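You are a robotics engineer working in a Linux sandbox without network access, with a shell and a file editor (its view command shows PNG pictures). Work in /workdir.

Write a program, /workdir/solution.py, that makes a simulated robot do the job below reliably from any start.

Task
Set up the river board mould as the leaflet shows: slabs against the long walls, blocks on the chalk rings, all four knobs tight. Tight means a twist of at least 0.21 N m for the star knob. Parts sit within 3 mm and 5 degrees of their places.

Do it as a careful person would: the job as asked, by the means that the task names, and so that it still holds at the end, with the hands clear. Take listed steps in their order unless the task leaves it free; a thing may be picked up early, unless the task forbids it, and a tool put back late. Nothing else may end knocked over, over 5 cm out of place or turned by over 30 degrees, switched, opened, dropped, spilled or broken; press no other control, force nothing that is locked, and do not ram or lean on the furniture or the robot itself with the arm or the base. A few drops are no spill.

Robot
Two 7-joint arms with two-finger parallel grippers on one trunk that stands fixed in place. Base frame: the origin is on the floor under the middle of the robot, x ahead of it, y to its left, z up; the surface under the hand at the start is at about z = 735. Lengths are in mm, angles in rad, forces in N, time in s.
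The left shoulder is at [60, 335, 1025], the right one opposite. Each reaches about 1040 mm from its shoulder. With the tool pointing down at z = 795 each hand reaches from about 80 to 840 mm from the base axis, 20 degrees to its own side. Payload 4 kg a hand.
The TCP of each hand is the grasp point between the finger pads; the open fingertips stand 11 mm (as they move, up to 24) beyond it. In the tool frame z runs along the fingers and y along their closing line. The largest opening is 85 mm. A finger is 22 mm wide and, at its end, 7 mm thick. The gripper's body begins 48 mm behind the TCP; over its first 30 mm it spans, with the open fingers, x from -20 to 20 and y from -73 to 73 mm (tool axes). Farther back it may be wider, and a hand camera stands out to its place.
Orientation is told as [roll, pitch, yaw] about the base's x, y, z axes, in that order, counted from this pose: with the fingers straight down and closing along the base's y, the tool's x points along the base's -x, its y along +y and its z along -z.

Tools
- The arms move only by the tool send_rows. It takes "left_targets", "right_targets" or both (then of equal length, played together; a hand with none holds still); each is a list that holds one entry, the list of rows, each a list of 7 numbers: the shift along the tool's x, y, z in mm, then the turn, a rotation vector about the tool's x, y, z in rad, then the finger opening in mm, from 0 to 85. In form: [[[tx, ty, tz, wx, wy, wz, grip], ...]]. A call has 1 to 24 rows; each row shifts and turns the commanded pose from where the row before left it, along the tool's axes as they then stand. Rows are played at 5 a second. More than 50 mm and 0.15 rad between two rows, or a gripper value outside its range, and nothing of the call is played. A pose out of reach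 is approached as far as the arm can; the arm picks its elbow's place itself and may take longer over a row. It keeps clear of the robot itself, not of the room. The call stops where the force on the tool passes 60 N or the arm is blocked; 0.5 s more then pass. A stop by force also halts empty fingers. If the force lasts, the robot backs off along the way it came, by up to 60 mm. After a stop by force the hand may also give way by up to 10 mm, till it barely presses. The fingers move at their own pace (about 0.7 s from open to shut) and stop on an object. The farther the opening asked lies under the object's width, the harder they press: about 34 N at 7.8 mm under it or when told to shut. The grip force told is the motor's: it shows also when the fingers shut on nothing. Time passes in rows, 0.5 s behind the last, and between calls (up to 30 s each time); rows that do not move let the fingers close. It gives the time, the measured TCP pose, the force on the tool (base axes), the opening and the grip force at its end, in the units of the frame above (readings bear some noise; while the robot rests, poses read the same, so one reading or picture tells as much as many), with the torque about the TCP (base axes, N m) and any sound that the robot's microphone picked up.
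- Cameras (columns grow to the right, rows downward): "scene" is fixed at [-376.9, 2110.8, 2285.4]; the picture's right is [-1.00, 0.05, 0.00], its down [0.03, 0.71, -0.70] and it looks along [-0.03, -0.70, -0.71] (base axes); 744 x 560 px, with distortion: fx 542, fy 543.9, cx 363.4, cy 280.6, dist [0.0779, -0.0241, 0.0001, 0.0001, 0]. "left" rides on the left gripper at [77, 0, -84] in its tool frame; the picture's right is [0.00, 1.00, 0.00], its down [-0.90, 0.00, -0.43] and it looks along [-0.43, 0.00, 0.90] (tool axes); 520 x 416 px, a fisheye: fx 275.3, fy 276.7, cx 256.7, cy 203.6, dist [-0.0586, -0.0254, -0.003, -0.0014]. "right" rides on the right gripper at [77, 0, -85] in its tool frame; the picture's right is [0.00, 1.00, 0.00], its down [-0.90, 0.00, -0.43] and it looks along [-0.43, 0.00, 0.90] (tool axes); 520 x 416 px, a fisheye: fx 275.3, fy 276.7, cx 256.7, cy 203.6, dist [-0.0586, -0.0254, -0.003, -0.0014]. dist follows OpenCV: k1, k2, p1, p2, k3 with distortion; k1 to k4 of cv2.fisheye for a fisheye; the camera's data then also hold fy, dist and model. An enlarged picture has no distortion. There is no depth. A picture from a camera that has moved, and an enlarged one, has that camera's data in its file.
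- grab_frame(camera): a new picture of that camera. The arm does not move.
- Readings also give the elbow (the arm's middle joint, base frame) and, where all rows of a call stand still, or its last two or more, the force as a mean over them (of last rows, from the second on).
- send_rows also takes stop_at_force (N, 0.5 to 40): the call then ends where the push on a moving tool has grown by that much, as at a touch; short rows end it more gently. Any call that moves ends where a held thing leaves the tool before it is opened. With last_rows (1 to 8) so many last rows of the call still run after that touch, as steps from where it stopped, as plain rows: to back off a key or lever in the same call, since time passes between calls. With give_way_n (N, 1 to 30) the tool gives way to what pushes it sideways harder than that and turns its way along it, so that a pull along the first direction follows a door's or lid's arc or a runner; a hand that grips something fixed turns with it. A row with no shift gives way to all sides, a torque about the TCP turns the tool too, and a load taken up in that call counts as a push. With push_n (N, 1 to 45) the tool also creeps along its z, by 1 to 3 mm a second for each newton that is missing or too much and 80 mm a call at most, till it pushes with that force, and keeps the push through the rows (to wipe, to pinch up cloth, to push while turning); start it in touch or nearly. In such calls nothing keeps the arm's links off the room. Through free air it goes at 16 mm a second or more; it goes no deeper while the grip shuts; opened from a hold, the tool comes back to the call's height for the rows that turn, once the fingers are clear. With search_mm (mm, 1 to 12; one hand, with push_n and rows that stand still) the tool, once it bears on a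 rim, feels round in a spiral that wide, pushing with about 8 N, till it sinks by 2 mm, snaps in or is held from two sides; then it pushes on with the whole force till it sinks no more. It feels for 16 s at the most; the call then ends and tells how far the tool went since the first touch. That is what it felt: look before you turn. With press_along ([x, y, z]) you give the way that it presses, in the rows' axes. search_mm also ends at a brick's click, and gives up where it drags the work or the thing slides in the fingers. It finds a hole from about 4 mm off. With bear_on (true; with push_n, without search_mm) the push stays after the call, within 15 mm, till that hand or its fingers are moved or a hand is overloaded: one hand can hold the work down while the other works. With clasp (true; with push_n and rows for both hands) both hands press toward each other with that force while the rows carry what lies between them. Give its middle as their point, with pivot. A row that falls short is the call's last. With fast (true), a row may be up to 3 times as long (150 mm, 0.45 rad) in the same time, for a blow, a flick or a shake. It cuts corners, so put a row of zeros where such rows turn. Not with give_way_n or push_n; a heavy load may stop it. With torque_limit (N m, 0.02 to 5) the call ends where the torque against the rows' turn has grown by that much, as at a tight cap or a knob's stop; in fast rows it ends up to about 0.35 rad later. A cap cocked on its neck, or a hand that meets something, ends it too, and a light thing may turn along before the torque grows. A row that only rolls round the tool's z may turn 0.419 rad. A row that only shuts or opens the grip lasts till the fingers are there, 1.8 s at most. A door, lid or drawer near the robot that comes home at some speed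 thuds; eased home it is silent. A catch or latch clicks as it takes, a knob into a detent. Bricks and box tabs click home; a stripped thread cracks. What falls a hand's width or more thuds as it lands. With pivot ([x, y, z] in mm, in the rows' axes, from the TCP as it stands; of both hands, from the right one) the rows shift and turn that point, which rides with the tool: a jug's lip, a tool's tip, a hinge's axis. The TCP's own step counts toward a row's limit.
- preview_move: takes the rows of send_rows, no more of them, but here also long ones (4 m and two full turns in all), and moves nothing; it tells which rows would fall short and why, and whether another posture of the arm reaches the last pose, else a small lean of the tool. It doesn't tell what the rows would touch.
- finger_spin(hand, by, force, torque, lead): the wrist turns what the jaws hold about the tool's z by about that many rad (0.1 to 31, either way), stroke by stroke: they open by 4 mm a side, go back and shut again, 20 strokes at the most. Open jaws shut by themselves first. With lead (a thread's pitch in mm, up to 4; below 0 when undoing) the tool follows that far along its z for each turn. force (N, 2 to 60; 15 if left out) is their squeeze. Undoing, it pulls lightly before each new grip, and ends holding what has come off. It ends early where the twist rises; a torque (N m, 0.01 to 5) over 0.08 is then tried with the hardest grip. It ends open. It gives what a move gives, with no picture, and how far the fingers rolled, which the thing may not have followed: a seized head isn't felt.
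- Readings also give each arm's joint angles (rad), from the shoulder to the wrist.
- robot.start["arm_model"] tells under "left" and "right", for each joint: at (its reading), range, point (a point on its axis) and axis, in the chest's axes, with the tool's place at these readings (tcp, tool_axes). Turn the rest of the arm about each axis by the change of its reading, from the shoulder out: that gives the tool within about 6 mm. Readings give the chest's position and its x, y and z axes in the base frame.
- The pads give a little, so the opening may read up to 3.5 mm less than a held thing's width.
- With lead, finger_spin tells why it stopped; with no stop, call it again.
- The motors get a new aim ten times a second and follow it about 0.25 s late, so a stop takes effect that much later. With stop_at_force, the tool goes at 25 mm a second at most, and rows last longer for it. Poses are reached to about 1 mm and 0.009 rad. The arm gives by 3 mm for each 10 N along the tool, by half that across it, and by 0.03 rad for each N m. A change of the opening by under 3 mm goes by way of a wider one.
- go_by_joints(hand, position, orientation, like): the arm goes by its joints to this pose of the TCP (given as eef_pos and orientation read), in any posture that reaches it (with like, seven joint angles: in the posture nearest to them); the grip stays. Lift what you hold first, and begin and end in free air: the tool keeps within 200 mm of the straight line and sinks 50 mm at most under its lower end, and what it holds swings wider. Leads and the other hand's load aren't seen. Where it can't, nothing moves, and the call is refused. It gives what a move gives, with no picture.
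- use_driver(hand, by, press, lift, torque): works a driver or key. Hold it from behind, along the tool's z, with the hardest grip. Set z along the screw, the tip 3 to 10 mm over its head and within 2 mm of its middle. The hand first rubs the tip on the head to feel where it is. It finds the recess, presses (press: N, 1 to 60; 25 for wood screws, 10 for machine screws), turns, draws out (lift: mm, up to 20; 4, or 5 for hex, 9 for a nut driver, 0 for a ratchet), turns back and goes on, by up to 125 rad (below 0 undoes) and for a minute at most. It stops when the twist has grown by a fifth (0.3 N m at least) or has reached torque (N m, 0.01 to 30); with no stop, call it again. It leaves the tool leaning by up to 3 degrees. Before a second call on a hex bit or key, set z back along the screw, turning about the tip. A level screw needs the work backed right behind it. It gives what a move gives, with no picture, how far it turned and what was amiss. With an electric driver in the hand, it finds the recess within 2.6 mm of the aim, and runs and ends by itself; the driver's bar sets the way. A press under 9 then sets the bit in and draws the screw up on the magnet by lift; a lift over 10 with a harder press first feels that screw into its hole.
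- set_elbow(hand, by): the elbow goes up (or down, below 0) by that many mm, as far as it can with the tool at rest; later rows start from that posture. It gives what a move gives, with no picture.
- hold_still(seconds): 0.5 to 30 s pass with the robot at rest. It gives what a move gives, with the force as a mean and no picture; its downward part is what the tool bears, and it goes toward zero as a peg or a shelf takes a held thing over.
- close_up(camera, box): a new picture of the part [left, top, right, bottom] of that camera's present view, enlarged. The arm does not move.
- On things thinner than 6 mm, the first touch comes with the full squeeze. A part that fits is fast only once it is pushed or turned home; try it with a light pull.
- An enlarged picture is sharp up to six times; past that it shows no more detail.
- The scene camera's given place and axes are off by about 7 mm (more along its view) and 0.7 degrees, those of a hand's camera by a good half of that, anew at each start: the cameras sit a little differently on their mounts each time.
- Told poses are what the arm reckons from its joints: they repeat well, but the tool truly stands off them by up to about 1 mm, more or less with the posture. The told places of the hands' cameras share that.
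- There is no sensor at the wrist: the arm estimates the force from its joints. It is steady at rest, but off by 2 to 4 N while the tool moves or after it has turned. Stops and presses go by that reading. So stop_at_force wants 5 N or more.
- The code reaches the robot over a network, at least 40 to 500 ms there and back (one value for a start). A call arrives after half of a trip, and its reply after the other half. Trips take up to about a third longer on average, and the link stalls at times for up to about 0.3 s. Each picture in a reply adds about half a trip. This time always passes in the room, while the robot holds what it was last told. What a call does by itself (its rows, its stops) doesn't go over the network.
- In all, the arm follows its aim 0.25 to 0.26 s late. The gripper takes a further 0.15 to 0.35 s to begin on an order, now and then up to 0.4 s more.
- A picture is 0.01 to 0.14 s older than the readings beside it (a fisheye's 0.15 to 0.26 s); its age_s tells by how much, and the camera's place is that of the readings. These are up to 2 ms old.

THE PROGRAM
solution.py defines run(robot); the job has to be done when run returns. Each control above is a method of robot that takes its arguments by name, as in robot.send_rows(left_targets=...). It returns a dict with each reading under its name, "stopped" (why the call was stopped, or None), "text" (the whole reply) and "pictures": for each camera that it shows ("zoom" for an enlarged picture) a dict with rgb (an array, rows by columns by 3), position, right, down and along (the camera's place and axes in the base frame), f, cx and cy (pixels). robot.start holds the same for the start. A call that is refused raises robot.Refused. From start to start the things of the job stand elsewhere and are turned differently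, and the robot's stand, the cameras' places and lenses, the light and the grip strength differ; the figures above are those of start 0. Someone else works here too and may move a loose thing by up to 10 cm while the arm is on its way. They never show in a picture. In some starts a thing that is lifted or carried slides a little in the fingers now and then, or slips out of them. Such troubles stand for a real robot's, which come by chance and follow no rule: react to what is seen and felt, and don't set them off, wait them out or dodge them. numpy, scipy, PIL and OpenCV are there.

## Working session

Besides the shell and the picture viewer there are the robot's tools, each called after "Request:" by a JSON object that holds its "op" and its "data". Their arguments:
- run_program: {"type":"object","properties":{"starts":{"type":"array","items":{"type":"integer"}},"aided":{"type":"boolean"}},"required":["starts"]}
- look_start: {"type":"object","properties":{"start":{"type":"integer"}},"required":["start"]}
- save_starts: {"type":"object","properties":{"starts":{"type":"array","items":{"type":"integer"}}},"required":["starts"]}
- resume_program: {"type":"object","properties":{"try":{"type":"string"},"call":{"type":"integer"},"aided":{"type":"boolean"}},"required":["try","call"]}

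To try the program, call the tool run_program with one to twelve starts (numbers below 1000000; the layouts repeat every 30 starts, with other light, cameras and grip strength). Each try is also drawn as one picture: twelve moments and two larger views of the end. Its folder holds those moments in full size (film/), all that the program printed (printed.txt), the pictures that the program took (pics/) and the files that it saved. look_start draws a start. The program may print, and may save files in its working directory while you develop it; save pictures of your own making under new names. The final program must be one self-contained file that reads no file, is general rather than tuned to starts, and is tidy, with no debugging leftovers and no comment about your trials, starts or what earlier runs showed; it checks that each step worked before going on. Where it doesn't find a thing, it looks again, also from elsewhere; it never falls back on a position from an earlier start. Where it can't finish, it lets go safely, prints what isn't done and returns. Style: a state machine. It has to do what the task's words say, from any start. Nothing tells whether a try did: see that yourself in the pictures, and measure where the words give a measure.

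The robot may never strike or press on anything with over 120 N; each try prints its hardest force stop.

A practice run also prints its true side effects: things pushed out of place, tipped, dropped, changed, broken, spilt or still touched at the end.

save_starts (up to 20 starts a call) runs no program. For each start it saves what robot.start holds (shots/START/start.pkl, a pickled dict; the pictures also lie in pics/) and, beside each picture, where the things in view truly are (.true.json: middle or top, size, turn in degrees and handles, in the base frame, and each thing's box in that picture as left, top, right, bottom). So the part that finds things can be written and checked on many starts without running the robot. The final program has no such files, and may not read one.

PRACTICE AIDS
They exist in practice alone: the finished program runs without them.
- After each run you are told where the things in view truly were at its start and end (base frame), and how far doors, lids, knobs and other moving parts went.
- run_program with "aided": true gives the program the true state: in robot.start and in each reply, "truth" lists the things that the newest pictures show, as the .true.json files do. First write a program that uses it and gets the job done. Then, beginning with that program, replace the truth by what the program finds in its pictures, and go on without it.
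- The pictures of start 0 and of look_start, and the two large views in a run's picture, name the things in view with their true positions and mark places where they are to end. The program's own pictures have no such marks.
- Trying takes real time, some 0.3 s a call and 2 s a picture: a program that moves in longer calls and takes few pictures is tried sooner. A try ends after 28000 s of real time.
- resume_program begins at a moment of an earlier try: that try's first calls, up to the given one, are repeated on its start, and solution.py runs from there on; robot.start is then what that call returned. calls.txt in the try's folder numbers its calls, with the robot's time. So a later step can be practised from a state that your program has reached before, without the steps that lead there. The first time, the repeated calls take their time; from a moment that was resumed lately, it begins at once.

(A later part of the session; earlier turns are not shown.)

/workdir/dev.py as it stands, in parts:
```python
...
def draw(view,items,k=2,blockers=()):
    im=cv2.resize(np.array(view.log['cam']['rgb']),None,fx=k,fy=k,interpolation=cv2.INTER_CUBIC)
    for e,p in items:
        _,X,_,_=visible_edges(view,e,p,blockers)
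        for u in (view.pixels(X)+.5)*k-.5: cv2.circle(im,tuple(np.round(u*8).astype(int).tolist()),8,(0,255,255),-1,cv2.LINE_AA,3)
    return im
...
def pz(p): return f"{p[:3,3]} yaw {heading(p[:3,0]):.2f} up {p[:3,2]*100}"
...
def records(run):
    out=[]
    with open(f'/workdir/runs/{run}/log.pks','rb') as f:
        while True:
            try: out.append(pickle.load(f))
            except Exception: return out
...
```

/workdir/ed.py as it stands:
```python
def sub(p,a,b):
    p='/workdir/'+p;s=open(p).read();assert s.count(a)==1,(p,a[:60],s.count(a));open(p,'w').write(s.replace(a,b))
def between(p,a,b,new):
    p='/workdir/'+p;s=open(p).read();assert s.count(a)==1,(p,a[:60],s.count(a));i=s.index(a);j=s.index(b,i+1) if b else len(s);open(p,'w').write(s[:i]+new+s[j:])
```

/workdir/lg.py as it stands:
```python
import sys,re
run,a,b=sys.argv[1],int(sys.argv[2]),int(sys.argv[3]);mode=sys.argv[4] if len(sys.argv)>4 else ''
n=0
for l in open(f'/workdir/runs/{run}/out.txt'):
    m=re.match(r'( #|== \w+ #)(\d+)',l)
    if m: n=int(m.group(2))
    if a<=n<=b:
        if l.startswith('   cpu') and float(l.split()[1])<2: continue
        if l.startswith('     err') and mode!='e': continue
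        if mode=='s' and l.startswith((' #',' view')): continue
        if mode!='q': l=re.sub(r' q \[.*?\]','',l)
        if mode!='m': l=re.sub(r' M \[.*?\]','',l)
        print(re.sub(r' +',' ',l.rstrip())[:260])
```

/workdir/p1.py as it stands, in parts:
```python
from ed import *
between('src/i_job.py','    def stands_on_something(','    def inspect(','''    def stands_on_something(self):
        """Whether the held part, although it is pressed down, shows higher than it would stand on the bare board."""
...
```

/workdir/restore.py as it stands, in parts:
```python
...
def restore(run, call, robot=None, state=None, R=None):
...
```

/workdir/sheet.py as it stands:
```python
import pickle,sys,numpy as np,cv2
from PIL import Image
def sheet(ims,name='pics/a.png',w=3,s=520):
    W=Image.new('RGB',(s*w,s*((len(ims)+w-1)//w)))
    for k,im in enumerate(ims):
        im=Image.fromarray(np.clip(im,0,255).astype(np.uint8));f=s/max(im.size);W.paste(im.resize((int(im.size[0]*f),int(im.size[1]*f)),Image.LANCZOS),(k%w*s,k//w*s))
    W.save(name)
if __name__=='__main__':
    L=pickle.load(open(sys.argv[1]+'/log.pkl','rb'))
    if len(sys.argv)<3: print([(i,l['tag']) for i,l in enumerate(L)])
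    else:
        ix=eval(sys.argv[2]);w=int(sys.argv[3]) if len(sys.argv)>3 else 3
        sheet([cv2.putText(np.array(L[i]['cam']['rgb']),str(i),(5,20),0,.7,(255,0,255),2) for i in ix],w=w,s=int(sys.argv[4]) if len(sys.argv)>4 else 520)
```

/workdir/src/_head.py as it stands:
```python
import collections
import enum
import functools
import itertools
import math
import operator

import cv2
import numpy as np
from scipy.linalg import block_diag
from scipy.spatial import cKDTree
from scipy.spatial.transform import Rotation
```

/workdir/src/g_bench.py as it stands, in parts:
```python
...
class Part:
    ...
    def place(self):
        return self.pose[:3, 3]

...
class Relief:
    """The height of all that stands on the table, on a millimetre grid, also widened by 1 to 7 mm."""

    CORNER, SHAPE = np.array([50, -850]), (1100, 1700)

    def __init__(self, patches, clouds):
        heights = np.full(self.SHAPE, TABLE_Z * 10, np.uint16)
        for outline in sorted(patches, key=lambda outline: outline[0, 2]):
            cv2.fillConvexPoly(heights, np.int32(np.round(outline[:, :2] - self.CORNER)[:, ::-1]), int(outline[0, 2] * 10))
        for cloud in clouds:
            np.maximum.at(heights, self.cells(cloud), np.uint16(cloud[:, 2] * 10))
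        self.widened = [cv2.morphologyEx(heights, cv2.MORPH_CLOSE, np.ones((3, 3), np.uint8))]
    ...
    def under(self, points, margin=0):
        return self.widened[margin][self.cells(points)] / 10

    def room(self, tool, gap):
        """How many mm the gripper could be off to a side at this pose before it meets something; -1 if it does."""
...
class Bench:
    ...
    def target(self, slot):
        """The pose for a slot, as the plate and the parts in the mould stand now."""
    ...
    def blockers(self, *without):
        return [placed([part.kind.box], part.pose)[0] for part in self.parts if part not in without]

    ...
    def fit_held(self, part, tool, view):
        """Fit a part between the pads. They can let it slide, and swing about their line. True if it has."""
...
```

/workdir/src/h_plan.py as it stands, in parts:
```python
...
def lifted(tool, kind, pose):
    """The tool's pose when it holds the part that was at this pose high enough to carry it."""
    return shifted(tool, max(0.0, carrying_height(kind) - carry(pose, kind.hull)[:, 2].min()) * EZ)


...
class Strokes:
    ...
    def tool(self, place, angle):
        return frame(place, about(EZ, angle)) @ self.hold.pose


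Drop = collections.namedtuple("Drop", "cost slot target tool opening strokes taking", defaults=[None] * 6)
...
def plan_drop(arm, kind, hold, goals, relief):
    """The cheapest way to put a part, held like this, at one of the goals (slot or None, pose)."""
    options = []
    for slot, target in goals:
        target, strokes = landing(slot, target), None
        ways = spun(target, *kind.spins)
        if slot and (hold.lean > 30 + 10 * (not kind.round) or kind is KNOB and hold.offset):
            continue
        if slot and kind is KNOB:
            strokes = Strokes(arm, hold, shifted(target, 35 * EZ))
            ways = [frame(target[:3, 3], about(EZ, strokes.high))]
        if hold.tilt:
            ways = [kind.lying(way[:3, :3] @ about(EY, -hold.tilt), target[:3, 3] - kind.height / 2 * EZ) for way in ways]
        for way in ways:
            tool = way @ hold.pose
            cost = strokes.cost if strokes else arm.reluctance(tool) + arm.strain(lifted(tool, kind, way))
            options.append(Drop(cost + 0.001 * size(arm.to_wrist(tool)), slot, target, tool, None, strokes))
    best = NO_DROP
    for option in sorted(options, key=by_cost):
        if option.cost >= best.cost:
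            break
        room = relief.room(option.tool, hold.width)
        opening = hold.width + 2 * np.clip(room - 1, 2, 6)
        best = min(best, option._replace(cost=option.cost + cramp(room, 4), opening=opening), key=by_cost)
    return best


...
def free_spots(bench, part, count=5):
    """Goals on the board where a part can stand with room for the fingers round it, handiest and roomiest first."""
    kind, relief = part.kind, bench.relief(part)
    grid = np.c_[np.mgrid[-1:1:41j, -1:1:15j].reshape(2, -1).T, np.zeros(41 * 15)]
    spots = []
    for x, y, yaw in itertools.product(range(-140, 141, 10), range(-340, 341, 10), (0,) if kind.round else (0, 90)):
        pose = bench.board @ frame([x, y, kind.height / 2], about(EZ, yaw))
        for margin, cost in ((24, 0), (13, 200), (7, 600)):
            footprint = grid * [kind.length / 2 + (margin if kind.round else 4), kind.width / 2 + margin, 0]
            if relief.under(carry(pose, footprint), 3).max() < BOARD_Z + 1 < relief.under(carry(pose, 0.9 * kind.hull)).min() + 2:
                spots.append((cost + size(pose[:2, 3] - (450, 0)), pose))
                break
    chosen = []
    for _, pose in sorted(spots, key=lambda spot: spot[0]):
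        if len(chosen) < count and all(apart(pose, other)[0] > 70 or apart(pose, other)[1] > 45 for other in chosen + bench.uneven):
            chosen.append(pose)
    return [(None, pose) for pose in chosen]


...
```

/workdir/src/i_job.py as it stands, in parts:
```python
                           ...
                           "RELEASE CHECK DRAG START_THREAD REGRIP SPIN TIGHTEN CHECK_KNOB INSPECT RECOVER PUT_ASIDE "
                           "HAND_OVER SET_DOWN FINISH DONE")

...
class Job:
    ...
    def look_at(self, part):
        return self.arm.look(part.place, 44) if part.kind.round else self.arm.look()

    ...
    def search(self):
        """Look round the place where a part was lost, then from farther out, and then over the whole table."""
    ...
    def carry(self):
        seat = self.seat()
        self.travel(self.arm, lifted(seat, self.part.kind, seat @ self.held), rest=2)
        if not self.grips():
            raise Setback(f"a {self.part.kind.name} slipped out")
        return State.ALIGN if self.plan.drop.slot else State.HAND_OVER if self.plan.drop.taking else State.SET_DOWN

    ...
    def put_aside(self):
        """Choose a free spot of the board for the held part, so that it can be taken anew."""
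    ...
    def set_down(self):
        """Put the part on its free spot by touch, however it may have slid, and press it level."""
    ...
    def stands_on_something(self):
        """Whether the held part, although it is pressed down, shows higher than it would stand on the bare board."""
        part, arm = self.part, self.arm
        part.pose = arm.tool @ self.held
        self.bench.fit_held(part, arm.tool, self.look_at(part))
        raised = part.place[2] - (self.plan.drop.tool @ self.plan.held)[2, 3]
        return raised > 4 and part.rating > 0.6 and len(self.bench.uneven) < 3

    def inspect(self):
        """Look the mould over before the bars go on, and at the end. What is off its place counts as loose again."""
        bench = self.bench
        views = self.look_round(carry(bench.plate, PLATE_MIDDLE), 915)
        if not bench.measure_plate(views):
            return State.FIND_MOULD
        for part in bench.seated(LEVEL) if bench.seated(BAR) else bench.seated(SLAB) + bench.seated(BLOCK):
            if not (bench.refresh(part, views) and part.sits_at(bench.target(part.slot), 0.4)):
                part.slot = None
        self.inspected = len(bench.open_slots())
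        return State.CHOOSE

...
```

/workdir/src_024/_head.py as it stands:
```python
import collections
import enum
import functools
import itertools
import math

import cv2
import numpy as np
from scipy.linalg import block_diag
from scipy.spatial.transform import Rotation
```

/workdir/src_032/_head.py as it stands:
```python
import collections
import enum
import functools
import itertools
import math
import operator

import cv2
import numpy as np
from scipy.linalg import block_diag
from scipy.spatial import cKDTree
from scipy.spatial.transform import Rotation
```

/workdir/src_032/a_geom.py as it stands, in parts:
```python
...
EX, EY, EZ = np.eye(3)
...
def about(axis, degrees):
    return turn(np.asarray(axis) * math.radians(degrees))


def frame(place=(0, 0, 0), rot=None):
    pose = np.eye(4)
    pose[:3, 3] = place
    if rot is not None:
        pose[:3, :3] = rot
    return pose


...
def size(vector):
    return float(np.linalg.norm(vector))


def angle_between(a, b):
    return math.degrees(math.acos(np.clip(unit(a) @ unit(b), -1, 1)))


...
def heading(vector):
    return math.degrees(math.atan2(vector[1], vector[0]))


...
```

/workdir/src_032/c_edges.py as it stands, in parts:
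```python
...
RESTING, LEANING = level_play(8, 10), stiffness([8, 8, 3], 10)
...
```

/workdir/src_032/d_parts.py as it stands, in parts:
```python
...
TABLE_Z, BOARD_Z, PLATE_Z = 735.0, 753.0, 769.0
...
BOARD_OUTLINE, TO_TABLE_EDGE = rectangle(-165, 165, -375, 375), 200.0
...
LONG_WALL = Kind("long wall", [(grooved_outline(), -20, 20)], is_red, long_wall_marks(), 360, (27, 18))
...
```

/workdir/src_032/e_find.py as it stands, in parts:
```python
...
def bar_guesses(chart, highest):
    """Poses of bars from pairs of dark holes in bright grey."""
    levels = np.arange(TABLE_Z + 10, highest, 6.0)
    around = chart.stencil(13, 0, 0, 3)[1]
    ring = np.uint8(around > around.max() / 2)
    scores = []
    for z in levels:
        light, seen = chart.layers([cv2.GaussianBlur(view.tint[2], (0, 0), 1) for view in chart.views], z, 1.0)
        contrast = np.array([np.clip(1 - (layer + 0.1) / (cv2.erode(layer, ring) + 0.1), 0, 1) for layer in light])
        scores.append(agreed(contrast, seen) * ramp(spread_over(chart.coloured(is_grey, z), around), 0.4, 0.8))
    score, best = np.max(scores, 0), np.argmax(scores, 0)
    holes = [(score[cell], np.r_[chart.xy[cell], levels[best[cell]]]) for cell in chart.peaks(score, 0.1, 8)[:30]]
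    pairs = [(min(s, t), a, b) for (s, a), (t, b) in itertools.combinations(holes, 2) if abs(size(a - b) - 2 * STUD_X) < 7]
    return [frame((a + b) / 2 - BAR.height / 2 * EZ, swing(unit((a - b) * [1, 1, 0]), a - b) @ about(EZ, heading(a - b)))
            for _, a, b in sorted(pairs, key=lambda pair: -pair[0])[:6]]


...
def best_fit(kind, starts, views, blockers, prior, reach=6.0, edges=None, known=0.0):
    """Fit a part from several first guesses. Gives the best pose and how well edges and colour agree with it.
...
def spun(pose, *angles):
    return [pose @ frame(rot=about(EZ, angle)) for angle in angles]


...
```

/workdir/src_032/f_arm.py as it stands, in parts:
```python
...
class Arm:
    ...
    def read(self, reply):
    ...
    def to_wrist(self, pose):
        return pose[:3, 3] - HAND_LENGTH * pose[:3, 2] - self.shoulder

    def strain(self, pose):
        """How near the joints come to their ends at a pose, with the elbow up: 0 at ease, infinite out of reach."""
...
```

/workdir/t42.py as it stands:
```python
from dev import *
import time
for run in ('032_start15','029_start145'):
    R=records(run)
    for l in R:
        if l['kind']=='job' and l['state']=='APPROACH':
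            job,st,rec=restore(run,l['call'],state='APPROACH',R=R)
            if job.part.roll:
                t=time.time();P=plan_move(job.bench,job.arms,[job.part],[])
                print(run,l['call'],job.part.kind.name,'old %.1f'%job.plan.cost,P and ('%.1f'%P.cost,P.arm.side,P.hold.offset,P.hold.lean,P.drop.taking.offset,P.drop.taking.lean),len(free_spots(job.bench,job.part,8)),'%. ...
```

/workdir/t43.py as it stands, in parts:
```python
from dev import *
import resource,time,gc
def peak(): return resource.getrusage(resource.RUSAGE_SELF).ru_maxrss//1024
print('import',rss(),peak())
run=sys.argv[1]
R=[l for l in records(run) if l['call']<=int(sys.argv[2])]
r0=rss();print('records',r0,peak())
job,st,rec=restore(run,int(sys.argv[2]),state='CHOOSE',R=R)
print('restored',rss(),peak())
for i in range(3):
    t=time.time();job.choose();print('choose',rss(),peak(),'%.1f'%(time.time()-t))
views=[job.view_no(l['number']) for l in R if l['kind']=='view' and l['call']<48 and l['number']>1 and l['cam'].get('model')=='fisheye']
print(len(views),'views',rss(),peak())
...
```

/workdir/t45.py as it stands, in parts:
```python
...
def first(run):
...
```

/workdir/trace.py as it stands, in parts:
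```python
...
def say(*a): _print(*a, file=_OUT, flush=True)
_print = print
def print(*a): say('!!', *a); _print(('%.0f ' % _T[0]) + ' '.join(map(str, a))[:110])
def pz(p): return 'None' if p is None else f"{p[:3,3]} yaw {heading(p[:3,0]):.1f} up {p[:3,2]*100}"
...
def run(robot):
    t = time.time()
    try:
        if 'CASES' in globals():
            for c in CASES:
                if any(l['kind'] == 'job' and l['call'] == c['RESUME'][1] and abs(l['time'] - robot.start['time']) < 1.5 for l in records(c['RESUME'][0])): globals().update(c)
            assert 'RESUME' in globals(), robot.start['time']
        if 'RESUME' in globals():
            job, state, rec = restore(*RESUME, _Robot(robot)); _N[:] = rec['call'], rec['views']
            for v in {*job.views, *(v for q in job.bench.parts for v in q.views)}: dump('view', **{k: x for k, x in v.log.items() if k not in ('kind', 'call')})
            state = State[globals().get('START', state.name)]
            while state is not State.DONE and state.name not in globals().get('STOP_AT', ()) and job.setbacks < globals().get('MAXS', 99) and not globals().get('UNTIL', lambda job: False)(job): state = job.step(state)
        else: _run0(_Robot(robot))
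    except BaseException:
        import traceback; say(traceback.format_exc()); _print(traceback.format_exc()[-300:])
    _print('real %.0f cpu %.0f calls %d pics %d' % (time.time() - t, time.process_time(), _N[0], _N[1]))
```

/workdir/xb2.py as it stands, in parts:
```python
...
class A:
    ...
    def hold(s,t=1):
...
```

```bash
cd /workdir && sed -i 's/chart.peaks(score, 0.1, 8)\[:30\]/chart.peaks(score, 0.03, 8)[:30]/' src/e_find.py && grep -c "score, 0.03, 8" src/e_find.py; grep -n "sink<set_down\|press<set_down" -r runs/0{21,24,27,28,29,30,31,33}_*/out.txt | wc -l; cat > t47.py <<'E'
from dev import *
import re
for f in sorted(glob.glob('runs/0[23][0-9]_*/out.txt')):
    run=f.split('/')[1]
    if int(run[:3])<24: continue
    txt=open(f).read()
    if '== SET_DOWN' not in txt: continue
    R=[l for l in records(run)]
    J=[l for l in R if l['kind']=='job']
    for l,n in zip(J,J[1:]):
        if l['state']=='SET_DOWN':
            try: job,_,_=restore(run,l['call'],state='SET_DOWN',R=R); j2,_,_=restore(run,n['call'],state=n['state'],R=R)
            except Exception as e: print(run,'err',repr(e)[:50]);continue
            k=job.part.kind;d=job.plan.drop
            if k.round: continue
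            early=j2.arm.tool[2,3]-d.tool[2,3]
            pose=j2.arm.tool@job.held
            m=re.search(r' #%d \S+ press<set_down.*? F \[(.*?)\]'%(n['call']-(n['state']=='RECOVER' or 0)),txt) or re.search(r' #%d \S+ press<set_down.*? F \[(.*?)\]'%(n['call']-1),txt)
            print(run,l['call'],k.name,'early %.1f'%early,'centre over standing %.1f'%(pose[2,3]-(d.tool@job.plan.held)[2,3]),'tilt %.1f'%angle_between(pose[:3,2],EZ),'off %.0f'%job.plan.hold.offset,n['state'],m and m[1].split(',')[2])
E
python t47.py
```

```text
1
268
024_start132 153 slab early 0.5 centre over standing -0.1 tilt 0.2 off 0 RELEASE  11.2
024_start136 118 short wall early -0.3 centre over standing 0.1 tilt 0.1 off 0 RELEASE  9.6
024_start137 90 long wall early -0.4 centre over standing -0.5 tilt 0.2 off -15 RELEASE  9.1
024_start137 161 short wall early 2.5 centre over standing 3.2 tilt 1.2 off 9 RELEASE  7.9
024_start138 113 short wall early 2.5 centre over standing 2.9 tilt 0.0 off 0 RELEASE  9.1
024_start138 129 short wall early -0.1 centre over standing 0.1 tilt 0.3 off 0 RELEASE  10.3
024_start138 334 clamp bar early 2.4 centre over standing 2.6 tilt 0.2 off 0 RELEASE  10.3
024_start139 58 long wall early 8.3 centre over standing 8.8 tilt 0.2 off 0 RELEASE  10.0
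024_start139 112 short wall early 19.5 centre over standing 19.8 tilt 0.2 off 0 RELEASE  9.2
024_start139 145 short wall early -0.7 centre over standing -0.4 tilt 0.1 off 0 RELEASE  11.1
024_start142 94 short wall early -0.3 centre over standing 0.0 tilt 0.2 off 0 RELEASE  8.5
024_start143 99 short wall early 3.1 centre over standing 3.5 tilt 0.4 off 0 RELEASE  8.9
024_start143 143 short wall early 4.0 centre over standing 4.3 tilt 0.6 off 0 RELEASE  6.1
024_start143 159 short wall early -3.3 centre over standing -3.2 tilt 0.7 off 0 RELEASE  6.0
024_start143 175 short wall early 0.1 centre over standing -0.1 tilt 0.4 off 0 RELEASE  10.4
026_start15 260 long wall early -0.3 centre over standing -0.4 tilt 0.6 off 0 RELEASE  9.9
026_start15 283 long wall early 4.9 centre over standing 5.1 tilt 0.0 off -15 RELEASE  9.2
026_start15 325 long wall early 0.5 centre over standing 0.5 tilt 0.1 off -30 RELEASE  11.9
026_start15 341 long wall early 3.2 centre over standing 3.5 tilt 0.3 off 0 RELEASE  9.2
026_start15 359 long wall early -0.2 centre over standing -0.3 tilt 0.4 off 0 RELEASE  8.3
026_start15 384 long wall early 0.5 centre over standing -0.1 tilt 0.2 off 0 RELEASE  8.7
026_start15 449 short wall early -0.2 centre over standing -0.4 tilt 0.3 off 27 RELEASE  8.5
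027_start145 59 long wall early 14.6 centre over standing 15.0 tilt 0.1 off -15 RELEASE  9.2
027_start145 112 short wall early 0.9 centre over standing 0.3 tilt 0.3 off 0 RELEASE  9.4
027_start145 154 short wall early 0.1 centre over standing -0.3 tilt 0.1 off 0 RELEASE  10.1
027_start146 125 short wall early 5.9 centre over standing 5.3 tilt 0.4 off 0 RELEASE  9.6
027_start146 160 slab early 1.5 centre over standing 1.2 tilt 0.1 off 0 RELEASE  8.2
027_start147 97 short wall early 0.1 centre over standing 0.1 tilt 0.1 off 0 RELEASE  8.8
027_start147 131 short wall early -0.1 centre over standing 0.1 tilt 0.2 off 0 RELEASE  9.8
027_start163 93 short wall early 3.7 centre over standing 4.5 tilt 0.3 off 0 RELEASE  10.4
027_start163 182 slab early 0.1 centre over standing 0.9 tilt 0.9 off -75 RELEASE  8.1
027_start167 59 long wall early 3.9 centre over standing 4.2 tilt 0.6 off -15 RELEASE  10.9
027_start167 92 long wall early 5.5 centre over standing 5.6 tilt 0.3 off 0 RELEASE  10.3
027_start167 129 short wall early 22.8 centre over standing 23.0 tilt 0.6 off 0 RELEASE  9.2
027_start170 156 slab early -0.3 centre over standing -0.2 tilt 0.1 off 0 RELEASE  9.3
028_start145 59 long wall early 14.6 centre over standing 15.0 tilt 0.2 off -15 RELEASE  11.3
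029_start145 136 long wall early -1.4 centre over standing -1.4 tilt 0.2 off 0 RELEASE  11.4
029_start145 183 long wall early -0.9 centre over standing -1.1 tilt 0.3 off -45 RELEASE  7.5
029_start145 200 long wall early 3.9 centre over standing 4.1 tilt 0.2 off 0 RELEASE  8.0
031_start16 268 long wall early 1.4 centre over standing 1.4 tilt 0.1 off -45 RELEASE  9.5
031_start16 304 short wall early 0.1 centre over standing -0.1 tilt 0.5 off 0 RELEASE  8.9
031_start16 350 short wall early -2.9 centre over standing -2.6 tilt 0.5 off 27 RELEASE  11.7
031_start16 367 short wall early -0.0 centre over standing 0.2 tilt 0.5 off 0 RELEASE  11.4
033_start153 112 short wall early 0.1 centre over standing 0.1 tilt 1.5 off 9 RELEASE  8.8
033_start153 128 short wall early 15.7 centre over standing 15.9 tilt 0.9 off 0 RELEASE  8.2
033_start156 163 slab early -0.2 centre over standing 0.4 tilt 0.4 off 75 RELEASE  9.8
033_start158 73 long wall early -0.0 centre over standing 0.3 tilt 0.3 off 0 RELEASE  10.2
033_start160 60 long wall early 5.4 centre over standing 5.4 tilt 0.2 off 0 RECOVER  5.7
033_start161 117 short wall early 0.1 centre over standing -0.1 tilt 0.4 off 0 RELEASE  9.2
```

```bash
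cd /workdir && cat > t48.py <<'E'
from dev import *
ims=[]
for run,call in (('033_start160',60),('033_start153',128),('028_start145',59)):
    R=records(run);J=[l for l in R if l['kind']=='job'];i=[k for k,l in enumerate(J) if l['call']==call and l['state']=='SET_DOWN'][0];n=J[i+1]
    job,_,_=restore(run,call,state='SET_DOWN',R=R);j2,_,_=restore(run,n['call'],state=n['state'],R=R)
    vs=[l for l in R if l['kind']=='view' and call<l['call']<=n['call']]
    if not vs: print(run,'no view');continue
    v=job.view_no(vs[-1]['number']);p=job.part;B=job.bench;tool=j2.arm.tool;bl=B.blockers(p)
    p.pose=tool@job.held;B.fit_held(p,tool,v);print(run,'free',pz(p.pose),'%.2f'%p.rating)
    st=job.plan.drop.tool@job.plan.held
    for ed,name in((p.look,'look'),(None,'edges')):
        f=best_fit(p.kind,[frame([*p.place[:2],st[2,3]],st[:3,:3]),st],[v],bl,RESTING,4.0,ed,0.9);print('   standing',name,pz(f[0]),'%.2f'%f[1])
    ims+=[draw(v,[(p.kind.edges[::2],p.pose)]),draw(v,[(p.kind.edges[::2],f[0])])]
sheet(ims,w=2,s=700)
E
python t48.py; python lg.py 033_start160 100 103 | cut -c1-200 | head -8;  python lg.py 033_start160 96 102 | grep "#" | cut -c1-200 | tail -8
```

```text
033_start160 free [ 379.51 -144.96  777.17] yaw 91.03 up [-0.13 -6.59 99.78] 0.93
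   standing look [ 379.8  -146.03  773.  ] yaw 90.70 up [ -0.   0. 100.] 0.89
   standing edges [ 379.74 -145.99  773.  ] yaw 90.73 up [ -0.   0. 100.] 0.91
033_start153 free [378.71 174.49 774.73] yaw 0.08 up [ 1.59  1.34 99.98] 0.98
   standing look [378.92 174.91 773.  ] yaw -0.16 up [  0.   0. 100.] 0.97
   standing edges [378.8  174.75 773.  ] yaw 0.02 up [  0.   0. 100.] 0.87
028_start145 free [378.54 105.63 783.32] yaw -0.06 up [ 8.56  0.31 99.63] 0.96
   standing look [379.13 105.48 773.  ] yaw 0.56 up [  0.  -0. 100.] 0.42
   standing edges [379.09 105.35 773.  ] yaw 0.53 up [  0.   0. 100.] 0.48
 #100 261.0 grip<release l [380.1, -145.9, 795.6] [0.0, 0.005, 1.571] F [-0.1, 1.5, 1.5] gap 27.9 0.1
 #101 263.5 go<rise l [380.1, -146.0, 874.7] [0.0, 0.005, 1.571] F [0.8, 0.1, 0.2] gap 27.9 0.0
 #102 268.8 go<travel l [479.1, 470.3, 1001.2] [0.002, -0.002, 1.571] F [-0.3, 1.5, 0.8] gap 27.9 0.1
 long wall [-150.83 -239.49 8.16] yaw 90.9 up [-0.15 -6.6 99.78] r0.93 None | plate [529.71 94.92 769. ] yaw 0.2 up [ -0
 #97 249.1 go<recover l [380.4, -145.4, 936.4] [0.002, 0.002, 1.571] F [0.0, -0.3, -1.0] gap 16.1 41.8
== PUT_ASIDE #97 t 249
== FINISH #97 t 249
 #98 255.7 sink<finish l [380.2, -145.6, 842.4] [0.002, 0.0, 1.571] F [0.1, -0.2, -2.4] gap 16.1 41.8
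 #99 259.5 sink<finish l [380.3, -146.3, 795.6] [0.0, 0.004, 1.571] F [0.0, 0.8, 1.0] gap 16.1 41.4 stopped in row 15 (left hand): the force on the tool changed by as much as was asked; the commanded 
 #100 261.0 grip<release l [380.1, -145.9, 795.6] [0.0, 0.005, 1.571] F [-0.1, 1.5, 1.5] gap 27.9 0.1
 #101 263.5 go<rise l [380.1, -146.0, 874.7] [0.0, 0.005, 1.571] F [0.8, 0.1, 0.2] gap 27.9 0.0
 #102 268.8 go<travel l [479.1, 470.3, 1001.2] [0.002, -0.002, 1.571] F [-0.3, 1.5, 0.8] gap 27.9 0.1
```

View /workdir/pics/a.png

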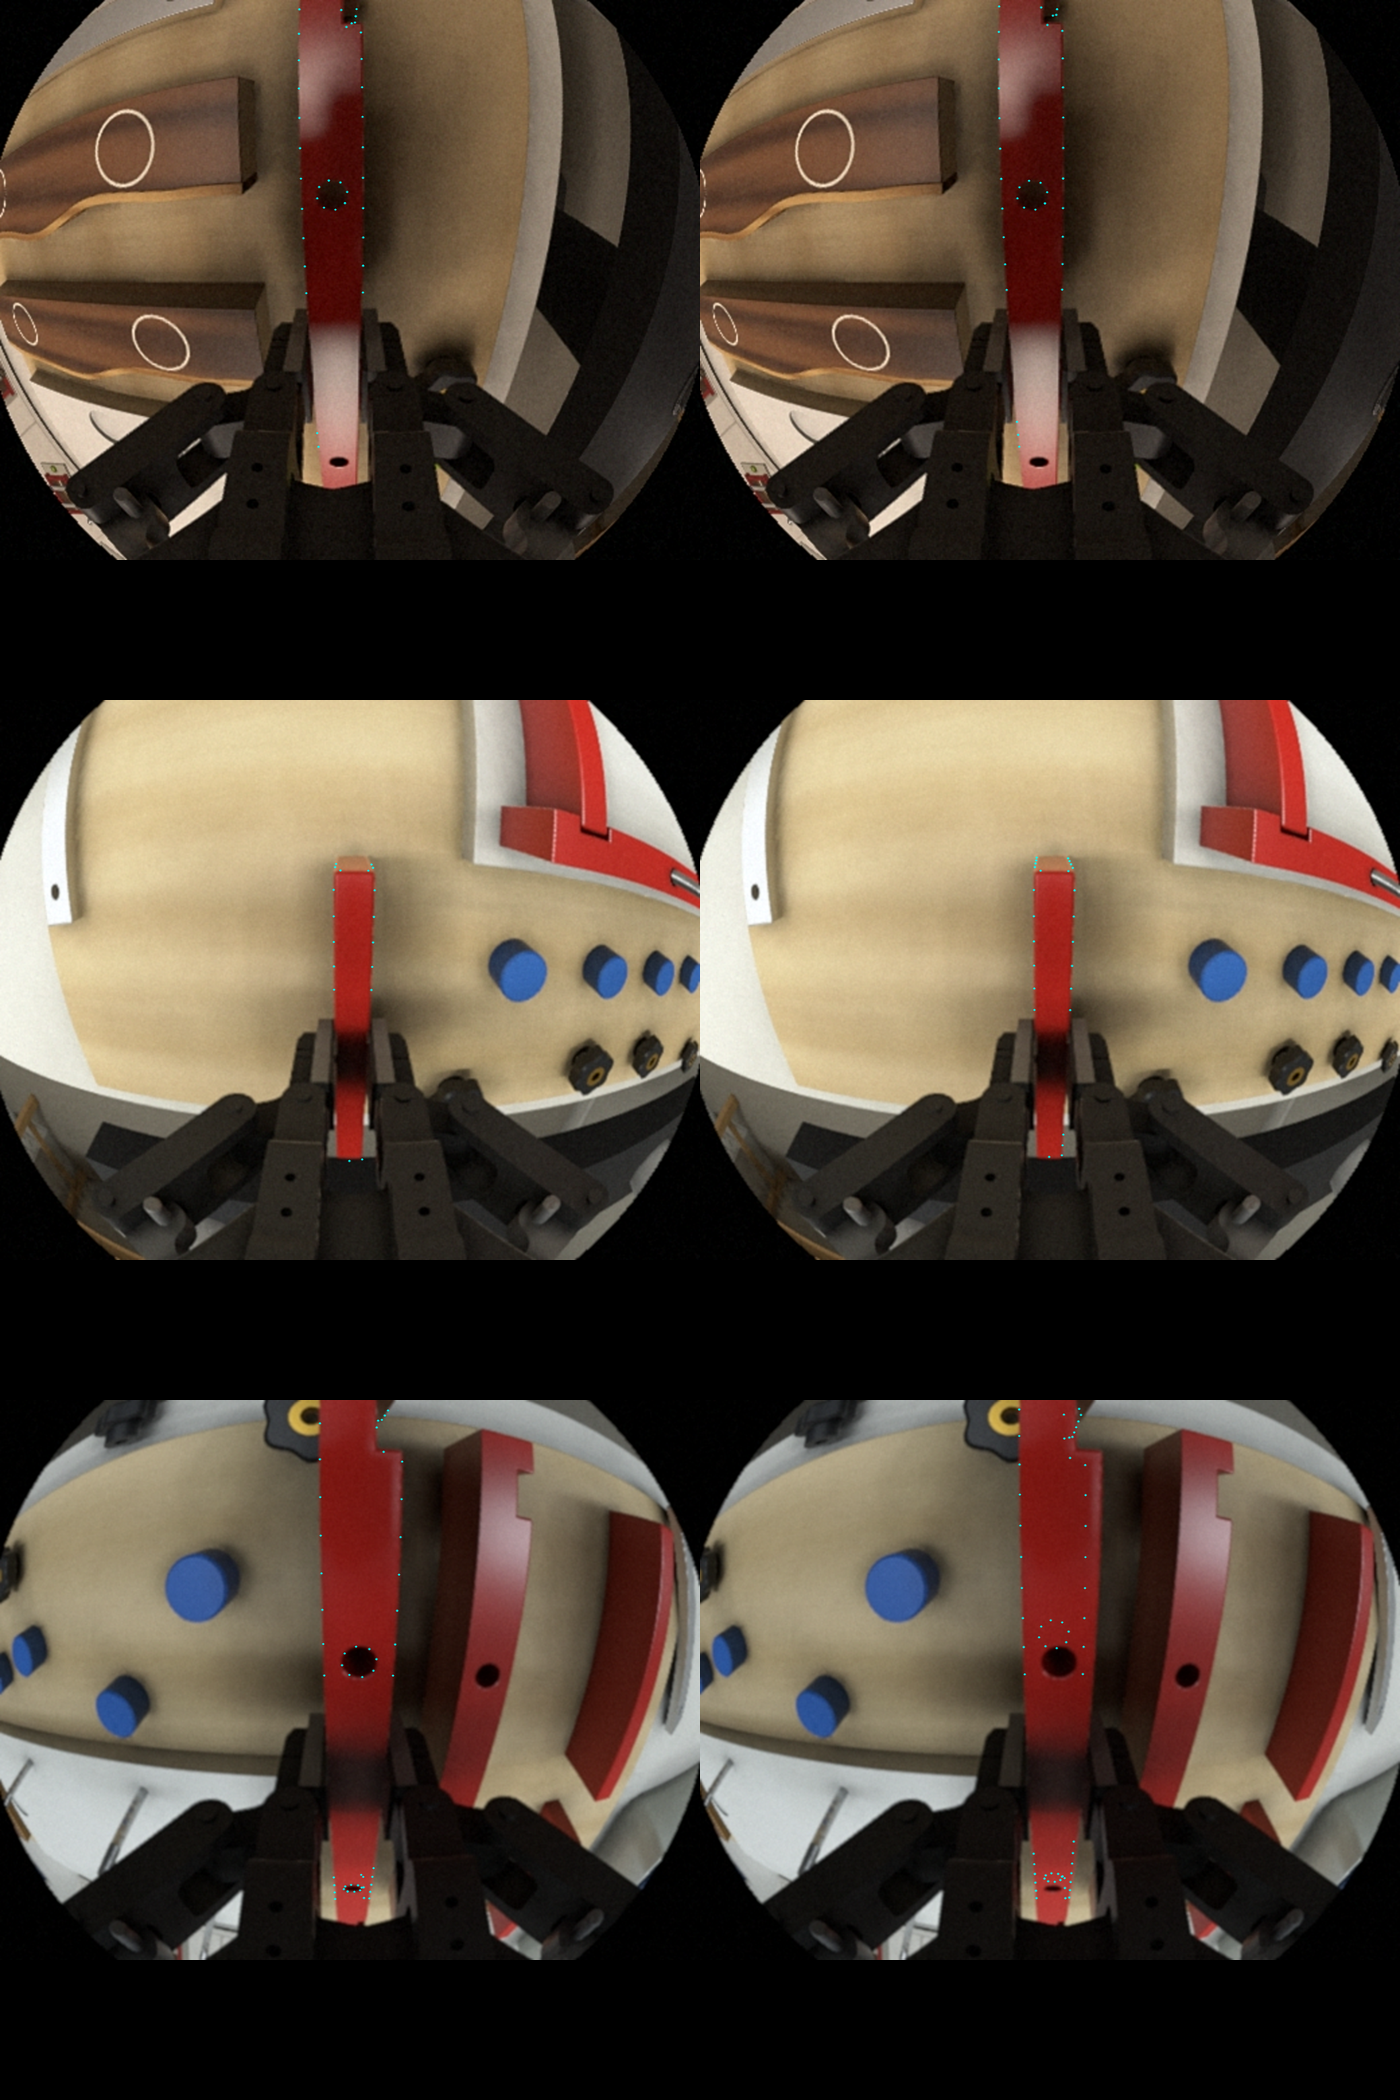

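```bash
cd /workdir && cat > e1.py <<'E'
from ed import *
g='src/g_bench.py';h='src/h_plan.py';j='src/i_job.py'
between(j,'''        """Whether the held part, although it is pressed down''','''    def inspect(self):''','''        """Whether the held part, although it is pressed down, shows clearly higher than it would stand on its spot."""
        bench, part, standing = self.bench, self.part, self.plan.drop.tool @ self.plan.held
        part.pose = self.arm.tool @ self.held
        view = self.look_at(part)
        bench.fit_held(part, self.arm.tool, view)
        starts = [standing, frame([*part.place[:2], standing[2, 3]], standing[:3, :3])]
        rating = best_fit(part.kind, starts, [view], bench.blockers(part), RESTING, 4.0, part.look, 0.9)[1]
        return part.place[2] > standing[2, 3] + 4 and part.rating > max(0.6, rating + 0.2) and len(bench.uneven) < 3

''')
between(h,'''    """Goals on the board where a part''','''    chosen = []''','''    """Goals on the board or beside it where a part can stand with room for the fingers, handiest and roomiest first."""
    kind, relief = part.kind, bench.relief(part)
    grid = np.c_[np.mgrid[-1:1:41j, -1:1:15j].reshape(2, -1).T, np.zeros(41 * 15)]
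    spots = []
    for x, y, yaw in itertools.product(range(-140, 141, 10), range(-520, 521, 10), (0,) if kind.round else (0, 90)):
        floor = BOARD_Z if abs(y) < BOARD_OUTLINE[:, 1].max() else TABLE_Z
        pose = bench.board @ frame([x, y, floor - BOARD_Z + kind.height / 2], about(EZ, yaw))
        base = carry(pose, 0.9 * kind.hull)
        if np.abs(relief.under(base) - floor).max() > 1 or base[:, 0].min() < bench.board[0, 3] - TO_TABLE_EDGE + 30:
            continue
        for margin, cost in ((24, 0), (13, 200)):
            footprint = grid * [kind.length / 2 + (margin if kind.round else 4), kind.width / 2 + margin, 0]
            if relief.under(carry(pose, footprint), 3).max() < floor + 1:
                spots.append((cost + size(pose[:2, 3] - (450, 0)), pose))
                break
''')
sub(h,'''            options.append(Drop(cost + 0.001 * size(arm.to_wrist(tool)), slot, target, tool, None, strokes))
''','''            cost += 0.001 * size(arm.to_wrist(tool)) + 1.5 * (target[2, 3] - kind.height / 2 < BOARD_Z - 5)
            options.append(Drop(cost, slot, target, tool, None, strokes))
''')
E
python e1.py; cat > t49.py <<'E'
from dev import *
import time
for run,call in (('033_start160',65),('032_start15',259),('033_start153',127)):
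    job,st,rec=restore(run,call,state='PUT_ASIDE')
    t=time.time();sp=free_spots(job.bench,job.part,8);print(run,'%.1fs'%(time.time()-t),[(*s[:3,3].round().astype(int).tolist(),round(heading(s[:3,0]))) for _,s in sp])
    print(job.put_aside(),job.plan.drop.target[:3,3],'%.1f'%job.plan.drop.cost)
E
python t49.py
```

```text
033_start160 0.4s [(449, 324, 773, 0), (519, 325, 773, 0), (449, 414, 773, 0), (519, 425, 773, 0), (450, -436, 755, 90), (380, -436, 755, 90)]Traceback (most recent call last):
  File "/workdir/t49.py", line 6, in <module>
    print(job.put_aside(),job.plan.drop.target[:3,3],'%.1f'%job.plan.drop.cost)
          ~~~~~~~~~~~~~^^
  File "solution", line 2245, in put_aside
dev.Setback: there is no free spot
```

```bash
cd /workdir && cat > t50.py <<'E'
from dev import *
job,st,rec=restore('033_start160',65,state='PUT_ASIDE')
b=job.bench;p=job.part;h=job.plan.hold;rel=b.relief(p);print(job.arm.side,h.offset,h.lean,h.width,LONG_WALL.spins)
for _,s in free_spots(b,p,8):
    print(s[:3,3],round(heading(s[:3,0])),[ (round(job.arm.strain(w@h.pose),1),round(job.arm.strain(lifted(w@h.pose,p.kind,w)),1),rel.room(w@h.pose,h.width)) for w in spun(s,0,180)])
E
python t50.py
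```

```text
left 0.0 0 16.0 range(0, 360, 360)
[449.25 324.46 772.98] 0 [(inf, inf, 7), (0, 0, 7)]
[519.25 324.55 772.98] 0 [(inf, inf, 7), (0, 0, 7)]
[449.13 414.46 772.98] 0 [(inf, inf, 7), (0, 0, 7)]
[519.12 424.55 772.98] 0 [(inf, inf, -1), (0, 0, -1)]
[ 450.23 -435.54  755.01] 90 [(inf, inf, 7), (inf, inf, 7)]
[ 380.23 -435.63  755.01] 90 [(inf, inf, 7), (inf, inf, 7)]
```

```bash
cd /workdir && cat > e1.py <<'E'
from ed import *
g='src/g_bench.py';h='src/h_plan.py';j='src/i_job.py'
sub(h,'''    return [(None, pose) for pose in chosen]
''','''    return [(None, way) for pose in chosen for way in (spun(pose, 0, 180) if len(kind.spins) == 1 else [pose])]
''')
E
python e1.py; python t49.py; python t42.py
```

```text
033_start160 0.5s [(449, 324, 773, 0), (449, 324, 773, -180), (519, 325, 773, 0), (519, 325, 773, -180), (449, 414, 773, 0), (449, 414, 773, -180), (519, 425, 773, 0), (519, 425, 773, -180), (450, -436, 755, 90), (450, -436, 755, -90), (380, -436, 755, 90), (380, -436, 755, -90)]
State.CARRY [449.25 324.46 772.98] 0.4
032_start15 0.4s [(539, -215, 764, 0), (539, -215, 764, 180), (449, -354, 746, 0), (449, -354, 746, 180), (448, -414, 746, 90), (448, -414, 746, -90), (378, -414, 746, 90), (378, -414, 746, -90), (528, -415, 746, 90), (528, -415, 746, -90), (458, -424, 746, 0), (458, -424, 746, 180), (451, 506, 746, 0), (451, 506, 746, 180), (451, 566, 746, 90), (451, 566, 746, -90)]
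State.CARRY [ 528.42 -414.61  745.99] 2.6
033_start153 0.5s [(448, 166, 773, 0), (518, 166, 773, 0), (378, 175, 773, 0), (408, 185, 773, 90), (478, 206, 773, 90), (558, 206, 773, 90), (448, 236, 773, 0), (338, 215, 773, 90)]
State.CARRY [378.35 175.38 773.  ] 0.4
032_start15 241 slab old 8.2 ('8.9', 'right', np.float64(29.999999999999993), 20, np.float64(-30.000000000000004), 40) 16 5.7s
029_start145 116 long wall old 2.6 ('3.0', 'right', np.float64(-75.0), 0, np.float64(0.0), 0) 16 14.2s
029_start145 162 long wall old 2.1 ('2.5', 'right', np.float64(-30.000000000000004), 0, np.float64(45.0), 0) 16 7.1s
```

```bash
cd /workdir && cat > e1.py <<'E'
from ed import *
sub('src/g_bench.py','CORNER, SHAPE = np.array([50, -850]), (1100, 1700)','CORNER, SHAPE = np.array([150, -780]), (850, 1560)')
sub('trace.py',"""    _print('real %.0f cpu %.0f calls %d pics %d' % (time.time() - t, time.process_time(), _N[0], _N[1]))""","""    import resource; _print('real %.0f cpu %.0f mem %d' % (time.time() - t, time.process_time(), resource.getrusage(0).ru_maxrss // 1024))""")
sub('trace.py',"def print(*a): say('!!', *a); _print(('%.0f ' % _T[0]) + ' '.join(map(str, a))[:110])","""_SAID = set()
def print(*a):
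    say('!!', *a)
    if a not in _SAID: _SAID.add(a); _print(('%.0f ' % _T[0]) + ' '.join(map(str, a))[:110])""")
E
python e1.py; python t43.py 033_start158 117 | tail -3; rm -rf runs/00[0-9]_* runs/01[0-9]_*; du -sh runs; python build.py trace.py
```

```text
choose 183 241 10.8
16 views 238 244
stock 328 333
9.4G	runs
2418 lines
```

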